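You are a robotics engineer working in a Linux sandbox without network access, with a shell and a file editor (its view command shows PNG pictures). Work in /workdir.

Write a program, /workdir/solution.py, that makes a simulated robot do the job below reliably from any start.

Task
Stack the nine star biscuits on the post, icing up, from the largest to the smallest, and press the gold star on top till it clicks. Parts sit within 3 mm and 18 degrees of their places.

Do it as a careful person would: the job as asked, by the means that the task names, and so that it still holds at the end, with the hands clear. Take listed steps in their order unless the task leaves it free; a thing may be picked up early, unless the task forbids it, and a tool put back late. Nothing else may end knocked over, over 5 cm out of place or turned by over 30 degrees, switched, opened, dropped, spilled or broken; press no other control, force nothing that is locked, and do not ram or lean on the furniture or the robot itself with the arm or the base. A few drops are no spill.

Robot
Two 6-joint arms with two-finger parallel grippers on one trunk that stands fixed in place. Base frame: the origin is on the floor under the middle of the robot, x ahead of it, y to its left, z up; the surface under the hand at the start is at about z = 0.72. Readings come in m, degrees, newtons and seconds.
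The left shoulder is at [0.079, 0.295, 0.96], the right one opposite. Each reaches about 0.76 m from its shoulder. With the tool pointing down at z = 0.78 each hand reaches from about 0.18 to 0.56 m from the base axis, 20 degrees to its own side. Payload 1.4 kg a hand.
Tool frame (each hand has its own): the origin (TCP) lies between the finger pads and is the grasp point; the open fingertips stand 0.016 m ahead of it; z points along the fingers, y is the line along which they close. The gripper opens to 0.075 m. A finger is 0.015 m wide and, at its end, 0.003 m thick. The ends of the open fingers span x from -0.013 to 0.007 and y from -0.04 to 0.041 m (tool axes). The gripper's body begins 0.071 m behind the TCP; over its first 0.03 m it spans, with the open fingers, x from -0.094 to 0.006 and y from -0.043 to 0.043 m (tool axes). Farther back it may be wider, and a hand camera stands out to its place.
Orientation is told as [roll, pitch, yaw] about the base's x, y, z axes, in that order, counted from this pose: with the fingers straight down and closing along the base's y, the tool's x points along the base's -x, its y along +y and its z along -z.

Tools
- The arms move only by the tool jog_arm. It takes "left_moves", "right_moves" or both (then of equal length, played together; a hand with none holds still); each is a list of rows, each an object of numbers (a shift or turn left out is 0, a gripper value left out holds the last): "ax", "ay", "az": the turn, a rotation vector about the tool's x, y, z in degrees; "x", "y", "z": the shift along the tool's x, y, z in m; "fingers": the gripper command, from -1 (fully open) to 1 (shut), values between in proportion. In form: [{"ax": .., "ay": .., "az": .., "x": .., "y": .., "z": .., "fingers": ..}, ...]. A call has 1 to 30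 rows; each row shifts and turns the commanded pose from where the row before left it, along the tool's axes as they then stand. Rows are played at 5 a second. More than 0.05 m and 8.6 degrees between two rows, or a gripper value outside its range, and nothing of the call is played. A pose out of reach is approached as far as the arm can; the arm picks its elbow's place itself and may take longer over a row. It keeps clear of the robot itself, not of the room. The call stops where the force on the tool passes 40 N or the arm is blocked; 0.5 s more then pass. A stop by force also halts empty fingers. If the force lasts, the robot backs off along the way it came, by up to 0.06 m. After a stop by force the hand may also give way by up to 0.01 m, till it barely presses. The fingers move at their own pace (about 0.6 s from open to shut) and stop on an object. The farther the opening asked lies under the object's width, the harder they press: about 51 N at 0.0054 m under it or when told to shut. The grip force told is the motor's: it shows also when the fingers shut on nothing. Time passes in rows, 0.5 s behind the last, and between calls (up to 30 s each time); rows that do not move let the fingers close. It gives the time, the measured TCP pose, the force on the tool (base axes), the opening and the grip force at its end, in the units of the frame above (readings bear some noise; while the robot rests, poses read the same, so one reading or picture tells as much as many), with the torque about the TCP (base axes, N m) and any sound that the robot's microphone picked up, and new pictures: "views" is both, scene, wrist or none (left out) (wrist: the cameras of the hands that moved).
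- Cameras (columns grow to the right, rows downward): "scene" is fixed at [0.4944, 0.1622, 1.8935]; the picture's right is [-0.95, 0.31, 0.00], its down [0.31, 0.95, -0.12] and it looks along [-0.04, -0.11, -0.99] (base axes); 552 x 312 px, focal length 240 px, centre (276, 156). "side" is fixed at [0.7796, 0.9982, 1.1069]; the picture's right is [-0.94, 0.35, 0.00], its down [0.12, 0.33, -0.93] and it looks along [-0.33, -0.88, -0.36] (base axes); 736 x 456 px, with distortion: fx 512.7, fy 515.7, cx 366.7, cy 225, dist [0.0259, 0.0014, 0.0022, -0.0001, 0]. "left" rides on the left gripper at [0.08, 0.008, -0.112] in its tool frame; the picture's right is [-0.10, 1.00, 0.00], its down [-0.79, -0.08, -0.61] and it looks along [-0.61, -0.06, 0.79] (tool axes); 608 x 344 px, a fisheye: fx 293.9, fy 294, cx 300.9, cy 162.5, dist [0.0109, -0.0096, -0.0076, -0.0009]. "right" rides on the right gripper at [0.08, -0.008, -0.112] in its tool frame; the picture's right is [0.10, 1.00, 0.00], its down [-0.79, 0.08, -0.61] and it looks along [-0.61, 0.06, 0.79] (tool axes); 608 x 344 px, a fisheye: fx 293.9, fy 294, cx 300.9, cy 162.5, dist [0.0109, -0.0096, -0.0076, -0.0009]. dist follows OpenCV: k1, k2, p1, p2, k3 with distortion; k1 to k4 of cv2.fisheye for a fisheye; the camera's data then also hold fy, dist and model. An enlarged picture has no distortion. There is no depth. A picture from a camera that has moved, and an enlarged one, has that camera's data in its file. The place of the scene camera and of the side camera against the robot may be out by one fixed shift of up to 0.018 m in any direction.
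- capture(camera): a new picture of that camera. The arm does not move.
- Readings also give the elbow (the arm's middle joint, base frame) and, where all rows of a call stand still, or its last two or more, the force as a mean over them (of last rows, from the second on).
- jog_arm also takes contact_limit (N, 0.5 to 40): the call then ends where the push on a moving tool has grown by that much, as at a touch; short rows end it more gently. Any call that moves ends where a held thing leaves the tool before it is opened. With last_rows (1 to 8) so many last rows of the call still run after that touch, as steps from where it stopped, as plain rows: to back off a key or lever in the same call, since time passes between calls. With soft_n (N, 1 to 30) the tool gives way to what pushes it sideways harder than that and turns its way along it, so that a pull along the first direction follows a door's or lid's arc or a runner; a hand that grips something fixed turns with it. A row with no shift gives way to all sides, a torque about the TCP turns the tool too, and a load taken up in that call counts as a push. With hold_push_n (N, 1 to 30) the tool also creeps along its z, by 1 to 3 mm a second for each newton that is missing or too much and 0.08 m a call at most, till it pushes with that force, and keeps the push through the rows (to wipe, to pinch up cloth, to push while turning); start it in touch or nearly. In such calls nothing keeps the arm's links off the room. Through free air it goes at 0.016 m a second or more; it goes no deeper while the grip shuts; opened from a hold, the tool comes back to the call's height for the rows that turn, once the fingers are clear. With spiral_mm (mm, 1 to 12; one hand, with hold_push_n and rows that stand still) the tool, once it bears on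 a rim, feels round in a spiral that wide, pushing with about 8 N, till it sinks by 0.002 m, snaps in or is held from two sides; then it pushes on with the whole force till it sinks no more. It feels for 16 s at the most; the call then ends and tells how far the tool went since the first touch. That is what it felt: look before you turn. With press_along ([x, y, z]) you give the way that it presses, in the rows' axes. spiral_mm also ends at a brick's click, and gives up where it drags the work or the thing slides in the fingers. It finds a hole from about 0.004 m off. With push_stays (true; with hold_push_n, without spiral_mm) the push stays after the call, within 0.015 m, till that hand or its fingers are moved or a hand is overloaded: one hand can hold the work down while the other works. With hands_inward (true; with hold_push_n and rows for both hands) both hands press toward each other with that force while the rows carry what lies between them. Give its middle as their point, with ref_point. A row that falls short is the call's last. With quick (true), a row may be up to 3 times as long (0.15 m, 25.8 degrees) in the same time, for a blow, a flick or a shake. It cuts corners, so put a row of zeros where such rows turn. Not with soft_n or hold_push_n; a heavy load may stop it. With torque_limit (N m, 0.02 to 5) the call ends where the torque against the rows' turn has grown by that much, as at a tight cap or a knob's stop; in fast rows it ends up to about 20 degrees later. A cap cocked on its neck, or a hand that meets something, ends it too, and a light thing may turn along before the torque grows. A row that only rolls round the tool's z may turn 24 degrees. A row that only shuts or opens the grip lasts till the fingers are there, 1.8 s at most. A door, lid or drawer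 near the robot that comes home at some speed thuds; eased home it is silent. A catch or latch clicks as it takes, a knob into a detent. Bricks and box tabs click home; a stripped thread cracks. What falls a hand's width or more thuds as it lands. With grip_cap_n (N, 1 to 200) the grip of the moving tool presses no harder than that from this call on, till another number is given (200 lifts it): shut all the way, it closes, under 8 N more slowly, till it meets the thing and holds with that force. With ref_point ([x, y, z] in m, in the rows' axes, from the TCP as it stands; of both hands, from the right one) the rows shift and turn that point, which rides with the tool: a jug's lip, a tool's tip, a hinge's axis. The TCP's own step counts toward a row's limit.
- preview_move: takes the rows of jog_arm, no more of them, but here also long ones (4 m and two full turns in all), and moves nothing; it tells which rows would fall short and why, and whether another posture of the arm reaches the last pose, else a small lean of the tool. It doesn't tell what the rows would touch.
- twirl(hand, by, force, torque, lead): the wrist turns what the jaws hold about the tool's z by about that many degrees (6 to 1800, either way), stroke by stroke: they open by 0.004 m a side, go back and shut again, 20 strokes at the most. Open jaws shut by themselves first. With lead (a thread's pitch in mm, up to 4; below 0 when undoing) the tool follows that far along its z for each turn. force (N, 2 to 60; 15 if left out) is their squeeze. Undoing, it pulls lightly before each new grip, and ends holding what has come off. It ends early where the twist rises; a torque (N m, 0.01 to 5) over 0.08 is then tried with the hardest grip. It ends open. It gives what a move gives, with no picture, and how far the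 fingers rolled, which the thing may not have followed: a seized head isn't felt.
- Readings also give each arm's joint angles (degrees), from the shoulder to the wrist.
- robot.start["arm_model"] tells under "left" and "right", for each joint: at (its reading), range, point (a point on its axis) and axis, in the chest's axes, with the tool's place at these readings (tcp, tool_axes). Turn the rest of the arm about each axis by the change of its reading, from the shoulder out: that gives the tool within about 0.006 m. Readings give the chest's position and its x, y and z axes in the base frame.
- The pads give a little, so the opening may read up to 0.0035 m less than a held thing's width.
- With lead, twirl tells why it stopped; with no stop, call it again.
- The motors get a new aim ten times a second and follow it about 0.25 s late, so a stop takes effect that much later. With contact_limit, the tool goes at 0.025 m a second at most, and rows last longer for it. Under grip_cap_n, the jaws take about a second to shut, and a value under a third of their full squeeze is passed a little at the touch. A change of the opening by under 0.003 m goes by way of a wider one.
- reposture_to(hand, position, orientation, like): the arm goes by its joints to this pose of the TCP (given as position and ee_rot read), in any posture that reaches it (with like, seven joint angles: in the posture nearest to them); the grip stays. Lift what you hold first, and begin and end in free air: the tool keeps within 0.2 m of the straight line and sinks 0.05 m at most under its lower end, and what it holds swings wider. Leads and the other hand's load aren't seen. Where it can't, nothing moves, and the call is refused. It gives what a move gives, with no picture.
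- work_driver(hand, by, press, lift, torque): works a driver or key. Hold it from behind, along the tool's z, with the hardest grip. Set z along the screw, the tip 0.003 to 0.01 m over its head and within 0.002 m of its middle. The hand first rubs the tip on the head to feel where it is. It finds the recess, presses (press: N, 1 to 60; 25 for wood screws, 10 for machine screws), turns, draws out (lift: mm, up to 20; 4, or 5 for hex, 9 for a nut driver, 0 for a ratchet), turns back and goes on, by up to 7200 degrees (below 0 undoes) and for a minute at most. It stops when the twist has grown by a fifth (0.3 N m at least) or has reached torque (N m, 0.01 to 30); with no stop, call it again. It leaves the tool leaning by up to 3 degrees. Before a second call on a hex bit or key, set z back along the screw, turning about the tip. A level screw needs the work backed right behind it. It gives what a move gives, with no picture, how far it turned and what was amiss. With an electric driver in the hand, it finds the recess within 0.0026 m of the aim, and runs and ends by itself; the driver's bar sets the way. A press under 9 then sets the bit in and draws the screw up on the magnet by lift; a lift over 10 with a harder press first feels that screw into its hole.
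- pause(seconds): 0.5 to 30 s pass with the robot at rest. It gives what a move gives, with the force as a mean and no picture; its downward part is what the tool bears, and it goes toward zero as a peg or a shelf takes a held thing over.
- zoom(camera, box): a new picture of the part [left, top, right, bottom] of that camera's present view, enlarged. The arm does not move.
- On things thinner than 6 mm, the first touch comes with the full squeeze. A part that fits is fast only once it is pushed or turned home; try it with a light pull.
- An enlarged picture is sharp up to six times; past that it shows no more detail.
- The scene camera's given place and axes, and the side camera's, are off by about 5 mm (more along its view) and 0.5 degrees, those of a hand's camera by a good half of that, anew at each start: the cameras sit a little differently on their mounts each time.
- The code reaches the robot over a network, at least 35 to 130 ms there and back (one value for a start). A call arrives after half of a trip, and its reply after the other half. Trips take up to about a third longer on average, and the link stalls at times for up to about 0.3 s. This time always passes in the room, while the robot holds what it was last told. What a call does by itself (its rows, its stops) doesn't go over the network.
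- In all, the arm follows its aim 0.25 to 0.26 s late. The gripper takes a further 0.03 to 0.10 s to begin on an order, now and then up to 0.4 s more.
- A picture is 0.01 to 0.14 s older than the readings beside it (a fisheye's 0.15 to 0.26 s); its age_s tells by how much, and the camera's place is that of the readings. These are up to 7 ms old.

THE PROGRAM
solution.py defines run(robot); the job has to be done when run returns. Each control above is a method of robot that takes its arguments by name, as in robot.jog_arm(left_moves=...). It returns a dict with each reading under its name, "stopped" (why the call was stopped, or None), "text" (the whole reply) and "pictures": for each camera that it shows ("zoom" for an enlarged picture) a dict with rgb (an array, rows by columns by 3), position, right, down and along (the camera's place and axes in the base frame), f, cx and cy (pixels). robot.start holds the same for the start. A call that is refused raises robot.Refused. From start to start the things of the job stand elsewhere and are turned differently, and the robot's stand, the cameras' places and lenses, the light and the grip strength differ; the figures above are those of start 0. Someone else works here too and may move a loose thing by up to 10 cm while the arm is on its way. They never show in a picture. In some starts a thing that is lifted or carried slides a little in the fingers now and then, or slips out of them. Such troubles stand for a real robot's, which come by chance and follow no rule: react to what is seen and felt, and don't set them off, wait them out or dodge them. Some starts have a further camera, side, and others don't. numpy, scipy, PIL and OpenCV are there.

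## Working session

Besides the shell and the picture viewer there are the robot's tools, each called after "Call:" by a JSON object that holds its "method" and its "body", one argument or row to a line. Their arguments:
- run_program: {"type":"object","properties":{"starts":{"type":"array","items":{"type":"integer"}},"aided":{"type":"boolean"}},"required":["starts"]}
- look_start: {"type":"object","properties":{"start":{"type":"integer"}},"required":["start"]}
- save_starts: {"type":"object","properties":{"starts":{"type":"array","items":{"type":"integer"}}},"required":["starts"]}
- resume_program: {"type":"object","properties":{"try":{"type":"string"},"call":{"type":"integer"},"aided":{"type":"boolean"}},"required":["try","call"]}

Start 0 reads:
t: 0.0
left_position: [0.3296, 0.2182, 1.0012]
left_ee_rot: [0.0, -0.1, 0.0]
left_wrist_force: [-0.4, 0.3, 0.1]
left_moment: [0.0, 0.0, 0.0]
left_opening: 0.0749
left_finger_force: 0.0
left_joint angles: [14.7, 11.4, 0.0, 87.1, 81.3, 90.1, 14.7]
left_elbow: [0.1301, 0.2821, 1.2192]
right_position: [0.2609, -0.0776, 1.012]
right_ee_rot: [0.3, 0.1, 0.0]
right_wrist_force: [0.3, -0.8, 0.6]
right_moment: [0.02, 0.01, 0.03]
right_opening: 0.0749
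right_finger_force: 0.1
right_joint angles: [42.1, 13.3, 0.0, 82.5, 84.1, 89.7, 42.1]
right_elbow: [0.1199, -0.246, 1.2171]
chest position: [0.0001, -0.0001, 0.9599]
chest axes: [[1.0, 0.0, 0.0], [0.0, 1.0, 0.0], [0.0, 0.0, 1.0]]
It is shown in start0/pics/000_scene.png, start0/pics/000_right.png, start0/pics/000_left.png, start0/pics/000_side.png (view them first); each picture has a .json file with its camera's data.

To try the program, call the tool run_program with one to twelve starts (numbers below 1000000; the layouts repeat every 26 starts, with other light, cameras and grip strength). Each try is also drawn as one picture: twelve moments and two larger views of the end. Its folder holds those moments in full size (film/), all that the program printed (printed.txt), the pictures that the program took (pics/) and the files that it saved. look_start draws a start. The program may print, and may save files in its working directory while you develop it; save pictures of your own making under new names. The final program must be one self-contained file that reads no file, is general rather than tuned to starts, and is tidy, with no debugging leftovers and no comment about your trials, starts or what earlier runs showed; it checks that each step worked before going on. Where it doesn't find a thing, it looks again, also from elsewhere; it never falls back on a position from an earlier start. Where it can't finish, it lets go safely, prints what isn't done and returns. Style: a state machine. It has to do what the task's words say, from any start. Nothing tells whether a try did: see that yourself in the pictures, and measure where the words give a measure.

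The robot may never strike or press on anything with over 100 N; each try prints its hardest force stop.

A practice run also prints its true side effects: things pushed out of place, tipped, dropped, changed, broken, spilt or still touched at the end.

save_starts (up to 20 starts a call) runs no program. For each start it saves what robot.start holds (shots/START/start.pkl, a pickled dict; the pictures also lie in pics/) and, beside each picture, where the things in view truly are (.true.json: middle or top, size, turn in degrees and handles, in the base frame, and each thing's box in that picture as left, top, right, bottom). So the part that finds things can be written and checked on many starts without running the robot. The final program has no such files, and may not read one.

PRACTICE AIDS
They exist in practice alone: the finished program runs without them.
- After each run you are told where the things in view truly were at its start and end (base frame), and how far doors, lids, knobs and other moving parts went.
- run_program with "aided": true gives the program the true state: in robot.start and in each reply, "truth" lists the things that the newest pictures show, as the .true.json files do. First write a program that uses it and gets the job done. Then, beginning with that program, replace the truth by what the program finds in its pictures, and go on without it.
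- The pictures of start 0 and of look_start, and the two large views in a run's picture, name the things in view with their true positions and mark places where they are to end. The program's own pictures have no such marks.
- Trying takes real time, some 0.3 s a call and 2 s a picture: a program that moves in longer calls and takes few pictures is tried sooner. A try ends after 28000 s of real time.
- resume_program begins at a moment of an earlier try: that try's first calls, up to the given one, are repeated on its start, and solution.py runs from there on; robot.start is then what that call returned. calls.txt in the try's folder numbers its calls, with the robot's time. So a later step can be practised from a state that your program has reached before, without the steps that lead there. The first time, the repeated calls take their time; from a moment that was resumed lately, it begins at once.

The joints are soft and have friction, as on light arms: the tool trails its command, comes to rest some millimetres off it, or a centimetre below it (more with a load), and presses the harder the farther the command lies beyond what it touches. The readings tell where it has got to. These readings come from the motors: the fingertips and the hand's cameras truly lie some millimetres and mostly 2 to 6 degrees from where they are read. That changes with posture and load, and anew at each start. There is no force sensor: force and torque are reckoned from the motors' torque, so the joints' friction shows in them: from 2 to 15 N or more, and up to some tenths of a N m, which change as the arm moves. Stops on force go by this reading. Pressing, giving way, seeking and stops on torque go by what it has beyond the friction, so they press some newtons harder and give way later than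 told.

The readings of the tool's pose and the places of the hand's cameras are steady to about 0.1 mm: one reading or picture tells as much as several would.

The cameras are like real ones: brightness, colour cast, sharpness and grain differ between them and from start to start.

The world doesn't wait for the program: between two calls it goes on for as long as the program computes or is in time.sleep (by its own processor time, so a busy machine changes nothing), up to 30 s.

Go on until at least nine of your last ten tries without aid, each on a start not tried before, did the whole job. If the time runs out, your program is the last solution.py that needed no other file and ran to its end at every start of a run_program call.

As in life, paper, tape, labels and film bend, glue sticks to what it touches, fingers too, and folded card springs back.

```bash
cd /workdir; ls -laR . | head -50; for f in start0/pics/*.json; do echo $f; cat $f; echo; done; nproc; free -g; python3 -c "import cv2, scipy, numpy; print(cv2.__version__, scipy.__version__, numpy.__version__)"
```

```text
.:
total 16
drwxr-xr-x  4 agent agent 4096 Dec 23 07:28 .
drwxr-xr-x 22 root  root  4096 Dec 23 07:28 ..
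drwxr-xr-x  2 agent agent 4096 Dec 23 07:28 pics
drwxr-xr-x  3 agent agent 4096 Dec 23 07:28 start0

./pics:
total 8
drwxr-xr-x 2 agent agent 4096 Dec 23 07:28 .
drwxr-xr-x 4 agent agent 4096 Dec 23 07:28 ..

./start0:
total 12
drwxr-xr-x 3 agent agent 4096 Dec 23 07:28 .
drwxr-xr-x 4 agent agent 4096 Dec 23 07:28 ..
drwxr-xr-x 2 agent agent 4096 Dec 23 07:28 pics

./start0/pics:
total 1360
drwxr-xr-x 2 agent agent   4096 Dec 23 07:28 .
drwxr-xr-x 3 agent agent   4096 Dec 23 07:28 ..
-rw-r--r-- 1 agent agent    277 Jan  1  1970 000_left.json
-rw-r--r-- 1 agent agent 328276 Jan  1  1970 000_left.png
-rw-r--r-- 1 agent agent    277 Jan  1  1970 000_right.json
-rw-r--r-- 1 agent agent 304403 Jan  1  1970 000_right.png
-rw-r--r-- 1 agent agent    198 Jan  1  1970 000_scene.json
-rw-r--r-- 1 agent agent 265684 Jan  1  1970 000_scene.png
-rw-r--r-- 1 agent agent    276 Jan  1  1970 000_side.json
-rw-r--r-- 1 agent agent 461412 Jan  1  1970 000_side.png
start0/pics/000_left.json
{"position": [0.2502, 0.2263, 1.1127], "right": [0.0988, 0.9951, 0.0026], "down": [0.7859, -0.0797, 0.6133], "along": [0.6104, -0.0585, -0.7899], "f": 293.9, "cx": 300.9, "cy": 162.5, "fy": 294.0, "dist": [0.0109, -0.0096, -0.0076, -0.0009], "model": "fisheye", "age_s": 0.197}
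start0/pics/000_right.json
{"position": [0.1808, -0.0869, 1.1235], "right": [-0.0958, 0.9953, 0.0072], "down": [0.7891, 0.0716, 0.6101], "along": [0.6066, 0.0642, -0.7923], "f": 293.9, "cx": 300.9, "cy": 162.5, "fy": 294.0, "dist": [0.0109, -0.0096, -0.0076, -0.0009], "model": "fisheye", "age_s": 0.235}
start0/pics/000_scene.json
{"position": [0.4944, 0.1622, 1.8935], "right": [-0.9517, 0.3071, 0.0], "down": [0.3051, 0.9452, -0.1161], "along": [-0.0357, -0.1105, -0.9932], "f": 240.1, "cx": 276.0, "cy": 156.0, "age_s": 0.019}
start0/pics/000_side.json
{"position": [0.7796, 0.9982, 1.1069], "right": [-0.9375, 0.3481, 0.0], "down": [0.1238, 0.3334, -0.9346], "along": [-0.3253, -0.8762, -0.3556], "f": 512.7, "cx": 366.7, "cy": 225.0, "fy": 515.7, "dist": [0.0259, 0.0014, 0.0022, -0.0001, 0], "model": "radial", "age_s": 0.043}
2
               total        used        free      shared  buff/cache   available
Mem:               3           0           3           0           0           3
Swap:              0           0           0
4.12.0 1.16.1 2.3.5
```

View /workdir/start0/pics/000_scene.png

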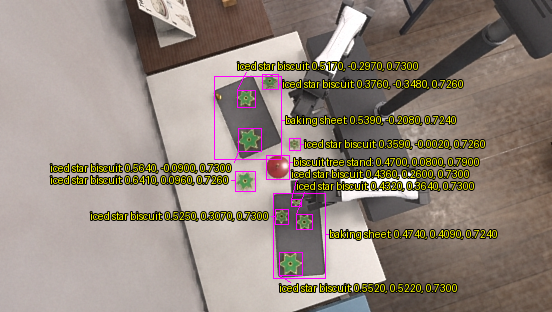

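View /workdir/start0/pics/000_right.png

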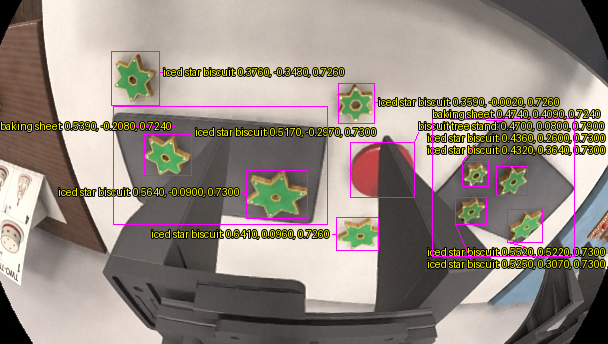

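View /workdir/start0/pics/000_left.png

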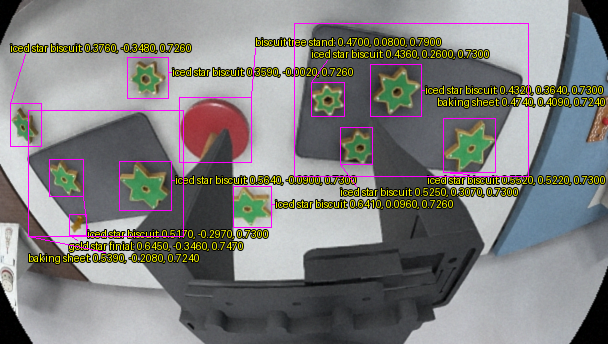

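View /workdir/start0/pics/000_side.png

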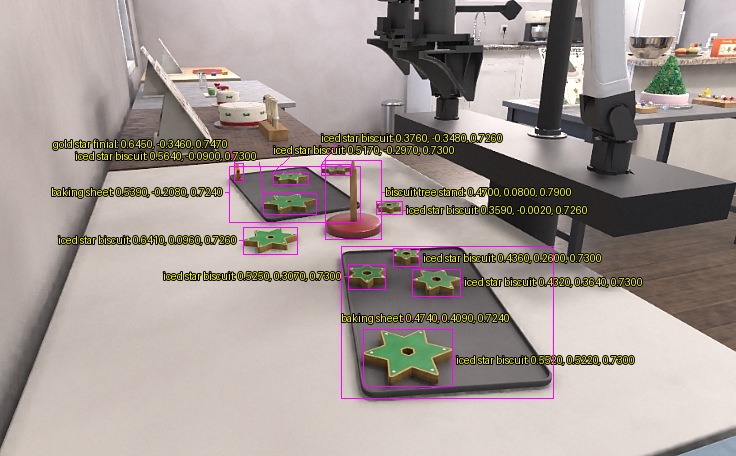

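Call:
{"method": "save_starts", "body": {
  "starts": [0,1,2,3,4,5,6,7,8,9,10,11,12]
}}

```text
shots/0: start.pkl, pics/000_scene.true.json, pics/000_right.true.json, pics/000_left.true.json, pics/000_side.true.json
shots/1: start.pkl, pics/000_scene.true.json, pics/000_right.true.json, pics/000_left.true.json, pics/000_side.true.json
shots/2: start.pkl, pics/000_scene.true.json, pics/000_right.true.json, pics/000_left.true.json, pics/000_side.true.json
shots/3: start.pkl, pics/000_scene.true.json, pics/000_right.true.json, pics/000_left.true.json, pics/000_side.true.json
shots/4: start.pkl, pics/000_scene.true.json, pics/000_right.true.json, pics/000_left.true.json, pics/000_side.true.json
shots/5: start.pkl, pics/000_scene.true.json, pics/000_right.true.json, pics/000_left.true.json, pics/000_side.true.json
shots/6: start.pkl, pics/000_scene.true.json, pics/000_right.true.json, pics/000_left.true.json, pics/000_side.true.json
shots/7: start.pkl, pics/000_scene.true.json, pics/000_right.true.json, pics/000_left.true.json, pics/000_side.true.json
shots/8: start.pkl, pics/000_scene.true.json, pics/000_right.true.json, pics/000_left.true.json, pics/000_side.true.json
shots/9: start.pkl, pics/000_scene.true.json, pics/000_right.true.json, pics/000_left.true.json, pics/000_side.true.json
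shots/10: start.pkl, pics/000_scene.true.json, pics/000_right.true.json, pics/000_left.true.json, pics/000_side.true.json
shots/11: start.pkl, pics/000_scene.true.json, pics/000_right.true.json, pics/000_left.true.json, pics/000_side.true.json
shots/12: start.pkl, pics/000_scene.true.json, pics/000_right.true.json, pics/000_left.true.json, pics/000_side.true.json
```

Call:
{"method": "look_start", "body": {
  "start": 1
}}

```text
t: 0.0
left_position: [0.2856, 0.1733, 1.0116]
left_ee_rot: [-0.4, -0.1, -0.1]
left_wrist_force: [-0.2, 0.3, 0.2]
left_moment: [0.01, 0.02, -0.01]
left_opening: 0.075
left_finger_force: 0.0
left_joint angles: [25.0, 5.7, 0.0, 91.4, 82.7, 89.7, 25.0]
left_elbow: [0.102, 0.28, 1.2231]
right_position: [0.2717, -0.4474, 1.0106]
right_ee_rot: [-0.7, -0.1, -0.1]
right_wrist_force: [0.1, -0.1, -0.4]
right_moment: [-0.01, -0.01, -0.01]
right_opening: 0.075
right_finger_force: 0.0
right_joint angles: [-29.6, 4.9, 0.0, 92.5, 82.1, 90.6, -29.5]
right_elbow: [0.097, -0.321, 1.2229]
chest position: [0.0001, -0.0001, 0.9599]
chest axes: [[1.0, 0.0, 0.0], [0.0, 1.0, 0.0], [0.0, 0.0, 1.0]]
pictures: runs/002_start1/pics/000_scene.png, runs/002_start1/pics/000_right.png, runs/002_start1/pics/000_left.png, runs/002_start1/pics/000_side.png
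```

```bash
cd /workdir; ls -R shots/0 runs; cat shots/0/pics/000_scene.true.json; echo; cat shots/0/pics/000_left.true.json; python3 -c "
import pickle
d=pickle.load(open('shots/0/start.pkl','rb'))
for k,v in d.items():
    if k=='pictures':
        for c,p in v.items(): print(c,{a:(b if a!='rgb' else b.shape) for a,b in p.items()})
    else: print(k,v)
"
```

```text
runs:
002_start1

runs/002_start1:
pics

runs/002_start1/pics:
000_left.json
000_left.png
000_right.json
000_right.png
000_scene.json
000_scene.png
000_side.json
000_side.png

shots/0:
pics
start.pkl

shots/0/pics:
000_left.json
000_left.png
000_left.true.json
000_right.json
000_right.png
000_right.true.json
000_scene.json
000_scene.png
000_scene.true.json
000_side.json
000_side.png
000_side.true.json
{"time_s": 0.0, "things": [{"name": "iced star biscuit", "centre": [0.564, -0.09, 0.73], "size": [0.116, 0.102, 0.012], "yaw": -65.0, "tilt": 0, "foot_top_z": [0.724, 0.736], "box": [238, 128, 261, 151]}, {"name": "iced star biscuit", "centre": [0.552, 0.522, 0.73], "size": [0.094, 0.108, 0.012], "yaw": 134.0, "tilt": 0, "foot_top_z": [0.724, 0.736], "box": [279, 252, 302, 275]}, {"name": "iced star biscuit", "centre": [0.641, 0.096, 0.726], "size": [0.099, 0.087, 0.012], "yaw": -124.0, "tilt": 0, "foot_top_z": [0.72, 0.732], "box": [235, 171, 255, 191]}, {"name": "iced star biscuit", "centre": [0.517, -0.297, 0.73], "size": [0.08, 0.091, 0.012], "yaw": 68.0, "tilt": 0, "foot_top_z": [0.724, 0.736], "box": [237, 90, 255, 107]}, {"name": "iced star biscuit", "centre": [0.376, -0.348, 0.726], "size": [0.083, 0.073, 0.012], "yaw": 50.0, "tilt": 0, "foot_top_z": [0.72, 0.732], "box": [262, 74, 278, 89]}, {"name": "iced star biscuit", "centre": [0.432, 0.364, 0.73], "size": [0.066, 0.074, 0.012], "yaw": 14.0, "tilt":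 0, "foot_top_z": [0.724, 0.736], "box": [296, 214, 312, 229]}, {"name": "iced star biscuit", "centre": [0.525, 0.307, 0.73], "size": [0.066, 0.058, 0.012], "yaw": 69.0, "tilt": 0, "foot_top_z": [0.724, 0.736], "box": [275, 209, 288, 224]}, {"name": "iced star biscuit", "centre": [0.359, -0.002, 0.726], "size": [0.051, 0.058, 0.012], "yaw": 46.0, "tilt": 0, "foot_top_z": [0.72, 0.732], "box": [289, 138, 300, 150]}, {"name": "iced star biscuit", "centre": [0.436, 0.26, 0.73], "size": [0.05, 0.044, 0.012], "yaw": 63.0, "tilt": 0, "foot_top_z": [0.724, 0.736], "box": [291, 199, 301, 206]}, {"name": "gold star finial", "centre": [0.645, -0.346, 0.747], "size": [0.038, 0.022, 0.045], "yaw": -88.0, "tilt": 0, "foot_top_z": [0.724, 0.769]}, {"name": "biscuit tree stand", "centre": [0.47, 0.08, 0.79], "size": [0.112, 0.112, 0.14], "yaw": -90.0, "tilt": 0, "foot_top_z": [0.72, 0.86], "box": [266, 155, 289, 179]}, {"name": "baking sheet", "centre": [0.474, 0.409, 0.724], "size": [0.38, 0.22, 0.009], "yaw": -104.0, "tilt": 0, "foot_top_z": [0.72, 0.729], "box": [273, 193, 325, 278]}, {"name": "baking sheet", "centre": [0.539, -0.208, 0.724], "size": [0.38, 0.22, 0.009], "yaw": -85.0, "tilt": 0, "foot_top_z": [0.72, 0.729], "box": [214, 76, 281, 159]}]}
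{"time_s": 0.0, "things": [{"name": "iced star biscuit", "centre": [0.564, -0.09, 0.73], "size": [0.116, 0.102, 0.012], "yaw": -65.0, "tilt": 0, "foot_top_z": [0.724, 0.736], "box": [119, 161, 171, 210]}, {"name": "iced star biscuit", "centre": [0.552, 0.522, 0.73], "size": [0.094, 0.108, 0.012], "yaw": 134.0, "tilt": 0, "foot_top_z": [0.724, 0.736], "box": [443, 118, 495, 172]}, {"name": "iced star biscuit", "centre": [0.641, 0.096, 0.726], "size": [0.099, 0.087, 0.012], "yaw": -124.0, "tilt": 0, "foot_top_z": [0.72, 0.732], "box": [233, 186, 271, 227]}, {"name": "iced star biscuit", "centre": [0.517, -0.297, 0.73], "size": [0.08, 0.091, 0.012], "yaw": 68.0, "tilt": 0, "foot_top_z": [0.724, 0.736], "box": [49, 159, 83, 196]}, {"name": "iced star biscuit", "centre": [0.376, -0.348, 0.726], "size": [0.083, 0.073, 0.012], "yaw": 50.0, "tilt": 0, "foot_top_z": [0.72, 0.732], "box": [10, 103, 41, 146]}, {"name": "iced star biscuit", "centre": [0.432, 0.364, 0.73], "size": [0.066, 0.074, 0.012], "yaw": 14.0, "tilt": 0, "foot_top_z": [0.724, 0.736], "box": [370, 64, 421, 116]}, {"name": "iced star biscuit", "centre": [0.525, 0.307, 0.73], "size": [0.066, 0.058, 0.012], "yaw": 69.0, "tilt": 0, "foot_top_z": [0.724, 0.736], "box": [340, 127, 372, 164]}, {"name": "iced star biscuit", "centre": [0.359, -0.002, 0.726], "size": [0.051, 0.058, 0.012], "yaw": 46.0, "tilt": 0, "foot_top_z": [0.72, 0.732], "box": [127, 57, 168, 98]}, {"name": "iced star biscuit", "centre": [0.436, 0.26, 0.73], "size": [0.05, 0.044, 0.012], "yaw": 63.0, "tilt": 0, "foot_top_z": [0.724, 0.736], "box": [311, 82, 344, 116]}, {"name": "gold star finial", "centre": [0.645, -0.346, 0.747], "size": [0.038, 0.022, 0.045], "yaw": -88.0, "tilt": 0, "foot_top_z": [0.724, 0.769], "box": [69, 214, 86, 235]}, {"name":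 "biscuit tree stand", "centre": [0.47, 0.08, 0.79], "size": [0.112, 0.112, 0.14], "yaw": -90.0, "tilt": 0, "foot_top_z": [0.72, 0.86], "box": [179, 97, 251, 162]}, {"name": "baking sheet", "centre": [0.474, 0.409, 0.724], "size": [0.38, 0.22, 0.009], "yaw": -104.0, "tilt": 0, "foot_top_z": [0.72, 0.729], "box": [294, 23, 528, 176]}, {"name": "baking sheet", "centre": [0.539, -0.208, 0.724], "size": [0.38, 0.22, 0.009], "yaw": -85.0, "tilt": 0, "foot_top_z": [0.72, 0.729], "box": [28, 110, 183, 236]}]}stopped None
text t: 0.0
left_position: [0.3296, 0.2182, 1.0012]
left_ee_rot: [0.0, -0.1, 0.0]
left_wrist_force: [-0.4, 0.3, 0.1]
left_moment: [0.0, 0.0, 0.0]
left_opening: 0.0749
left_finger_force: 0.0
left_joint angles: [14.7, 11.4, 0.0, 87.1, 81.3, 90.1, 14.7]
left_elbow: [0.1301, 0.2821, 1.2192]
right_position: [0.2609, -0.0776, 1.012]
right_ee_rot: [0.3, 0.1, 0.0]
right_wrist_force: [0.3, -0.8, 0.6]
right_moment: [0.02, 0.01, 0.03]
right_opening: 0.0749
right_finger_force: 0.1
right_joint angles: [42.1, 13.3, 0.0, 82.5, 84.1, 89.7, 42.1]
right_elbow: [0.1199, -0.246, 1.2171]
chest position: [0.0001, -0.0001, 0.9599]
chest axes: [[1.0, 0.0, 0.0], [0.0, 1.0, 0.0], [0.0, 0.0, 1.0]]
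t 0.0
left_position [0.3296, 0.2182, 1.0012]
left_ee_rot [0.0, -0.1, 0.0]
left_wrist_force [-0.4, 0.3, 0.1]
left_moment [0.0, 0.0, 0.0]
left_opening 0.0749
left_finger_force 0.0
left_joint angles [14.7, 11.4, 0.0, 87.1, 81.3, 90.1, 14.7]
left_elbow [0.1301, 0.2821, 1.2192]
right_position [0.2609, -0.0776, 1.012]
right_ee_rot [0.3, 0.1, 0.0]
right_wrist_force [0.3, -0.8, 0.6]
right_moment [0.02, 0.01, 0.03]
right_opening 0.0749
right_finger_force 0.1
right_joint angles [42.1, 13.3, 0.0, 82.5, 84.1, 89.7, 42.1]
right_elbow [0.1199, -0.246, 1.2171]
chest position [0.0001, -0.0001, 0.9599]
chest axes [[1.0, 0.0, 0.0], [0.0, 1.0, 0.0], [0.0, 0.0, 1.0]]
scene {'position': array([0.4944, 0.1622, 1.8935]), 'right': array([-0.9517,  0.3071,  0.    ]), 'down': array([ 0.3051,  0.9452, -0.1161]), 'along': array([-0.0357, -0.1105, -0.9932]), 'f': 240.1, 'cx': 276.0, 'cy': 156.0, 'age_s': 0.019, 'rgb': (312, 552, 3)}
right {'position': array([ 0.1808, -0.0869,  1.1235]), 'right': array([-0.0958,  0.9953,  0.0072]), 'down': array([0.7891, 0.0716, 0.6101]), 'along': array([ 0.6066,  0.0642, -0.7923]), 'f': 293.9, 'cx': 300.9, 'cy': 162.5, 'fy': 294.0, 'dist': array([ 0.0109, -0.0096, -0.0076, -0.0009]), 'model': 'fisheye', 'age_s': 0.235, 'rgb': (344, 608, 3)}
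left {'position': array([0.2502, 0.2263, 1.1127]), 'right': array([0.0988, 0.9951, 0.0026]), 'down': array([ 0.7859, -0.0797,  0.6133]), 'along': array([ 0.6104, -0.0585, -0.7899]), 'f': 293.9, 'cx': 300.9, 'cy': 162.5, 'fy': 294.0, 'dist': array([ 0.0109, -0.0096, -0.0076, -0.0009]), 'model': 'fisheye', 'age_s': 0.197, 'rgb': (344, 608, 3)}
side {'position': array([0.7796, 0.9982, 1.1069]), 'right': array([-0.9375,  0.3481,  0.    ]), 'down': array([ 0.1238,  0.3334, -0.9346]), 'along': array([-0.3253, -0.8762, -0.3556]), 'f': 512.7, 'cx': 366.7, 'cy': 225.0, 'fy': 515.7, 'dist': array([ 0.0259,  0.0014,  0.0022, -0.0001,  0.    ]), 'model': 'radial', 'age_s': 0.043, 'rgb': (456, 736, 3)}
arm_model {'left': {'at': [14.68, 11.41, 0.0, 87.13, 81.33, 90.07, 14.66], 'range': [[-148.0, 173.0], [-88.0, 118.0], [0.0, 0.0], [2.0, 175.0], [-88.0, 88.0], [2.0, 178.0], [-118.0, 118.0]], 'point': [[0.06, 0.3, -0.0409], [0.0793, 0.2949, 0.0], [0.0793, 0.2949, 0.0], [0.1299, 0.2817, 0.2588], [0.3729, 0.218, 0.2817], [0.4112, 0.208, 0.2078], [0.3731, 0.218, 0.1724]], 'axis': [[0.0, 0.0, -1.0], [0.2534, 0.9674, 0.0], [0.0, 0.0, 0.0], [0.2534, 0.9674, 0.0], [0.2534, 0.9674, 0.0], [0.9674, -0.2534, 0.0024], [-0.0026, -0.0005, 1.0]], 'slides': [False, False, False, False, False, False, False], 'tcp': [0.3295, 0.2181, 0.0413], 'tool_axes': [[-1.0, 0.0003, -0.0026], [0.0003, 1.0, 0.0005], [0.0026, 0.0005, -1.0]]}, 'right': {'at': [42.08, 13.27, 0.0, 82.49, 84.15, 89.67, 42.09], 'range': [[-148.0, 173.0], [-88.0, 118.0], [0.0, 0.0], [2.0, 175.0], [-88.0, 88.0], [2.0, 178.0], [-118.0, 118.0]], 'point': [[0.06, -0.3, -0.0409], [0.0748, -0.2866, 0.0], [0.0748, -0.2866, 0.0], [0.1198, -0.246, 0.257], [0.3052, -0.0786, 0.2921], [0.3346, -0.0521, 0.2181], [0.3052, -0.0783, 0.1828]], 'axis': [[0.0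, 0.0, 1.0], [-0.6701, 0.7422, 0.0], [0.0, 0.0, 0.0], [-0.6701, 0.7422, 0.0], [-0.6701, 0.7422, 0.0], [-0.7422, -0.6701, -0.0016], [-0.0026, 0.0053, -1.0]], 'slides': [False, False, False, False, False, False, False], 'tcp': [0.2609, -0.0776, 0.0519], 'tool_axes': [[-1.0, 0.0002, 0.0026], [0.0003, 1.0, 0.0053], [-0.0026, 0.0053, -1.0]]}}
```

Call:
{"method": "save_starts", "body": {
  "starts": [13,14,15,16,17,18,19,20,21,22,23,24,25]
}}

```text
shots/13: start.pkl, pics/000_scene.true.json, pics/000_right.true.json, pics/000_left.true.json, pics/000_side.true.json
shots/14: start.pkl, pics/000_scene.true.json, pics/000_right.true.json, pics/000_left.true.json, pics/000_side.true.json
shots/15: start.pkl, pics/000_scene.true.json, pics/000_right.true.json, pics/000_left.true.json, pics/000_side.true.json
shots/16: start.pkl, pics/000_scene.true.json, pics/000_right.true.json, pics/000_left.true.json, pics/000_side.true.json
shots/17: start.pkl, pics/000_scene.true.json, pics/000_right.true.json, pics/000_left.true.json, pics/000_side.true.json
shots/18: start.pkl, pics/000_scene.true.json, pics/000_right.true.json, pics/000_left.true.json, pics/000_side.true.json
shots/19: start.pkl, pics/000_scene.true.json, pics/000_right.true.json, pics/000_left.true.json, pics/000_side.true.json
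shots/20: start.pkl, pics/000_scene.true.json, pics/000_right.true.json, pics/000_left.true.json, pics/000_side.true.json
shots/21: start.pkl, pics/000_scene.true.json, pics/000_right.true.json, pics/000_left.true.json, pics/000_side.true.json
shots/22: start.pkl, pics/000_scene.true.json, pics/000_right.true.json, pics/000_left.true.json, pics/000_side.true.json
shots/23: start.pkl, pics/000_scene.true.json, pics/000_right.true.json, pics/000_left.true.json, pics/000_side.true.json
shots/24: start.pkl, pics/000_scene.true.json, pics/000_right.true.json, pics/000_left.true.json, pics/000_side.true.json
shots/25: start.pkl, pics/000_scene.true.json, pics/000_right.true.json, pics/000_left.true.json, pics/000_side.true.json
```

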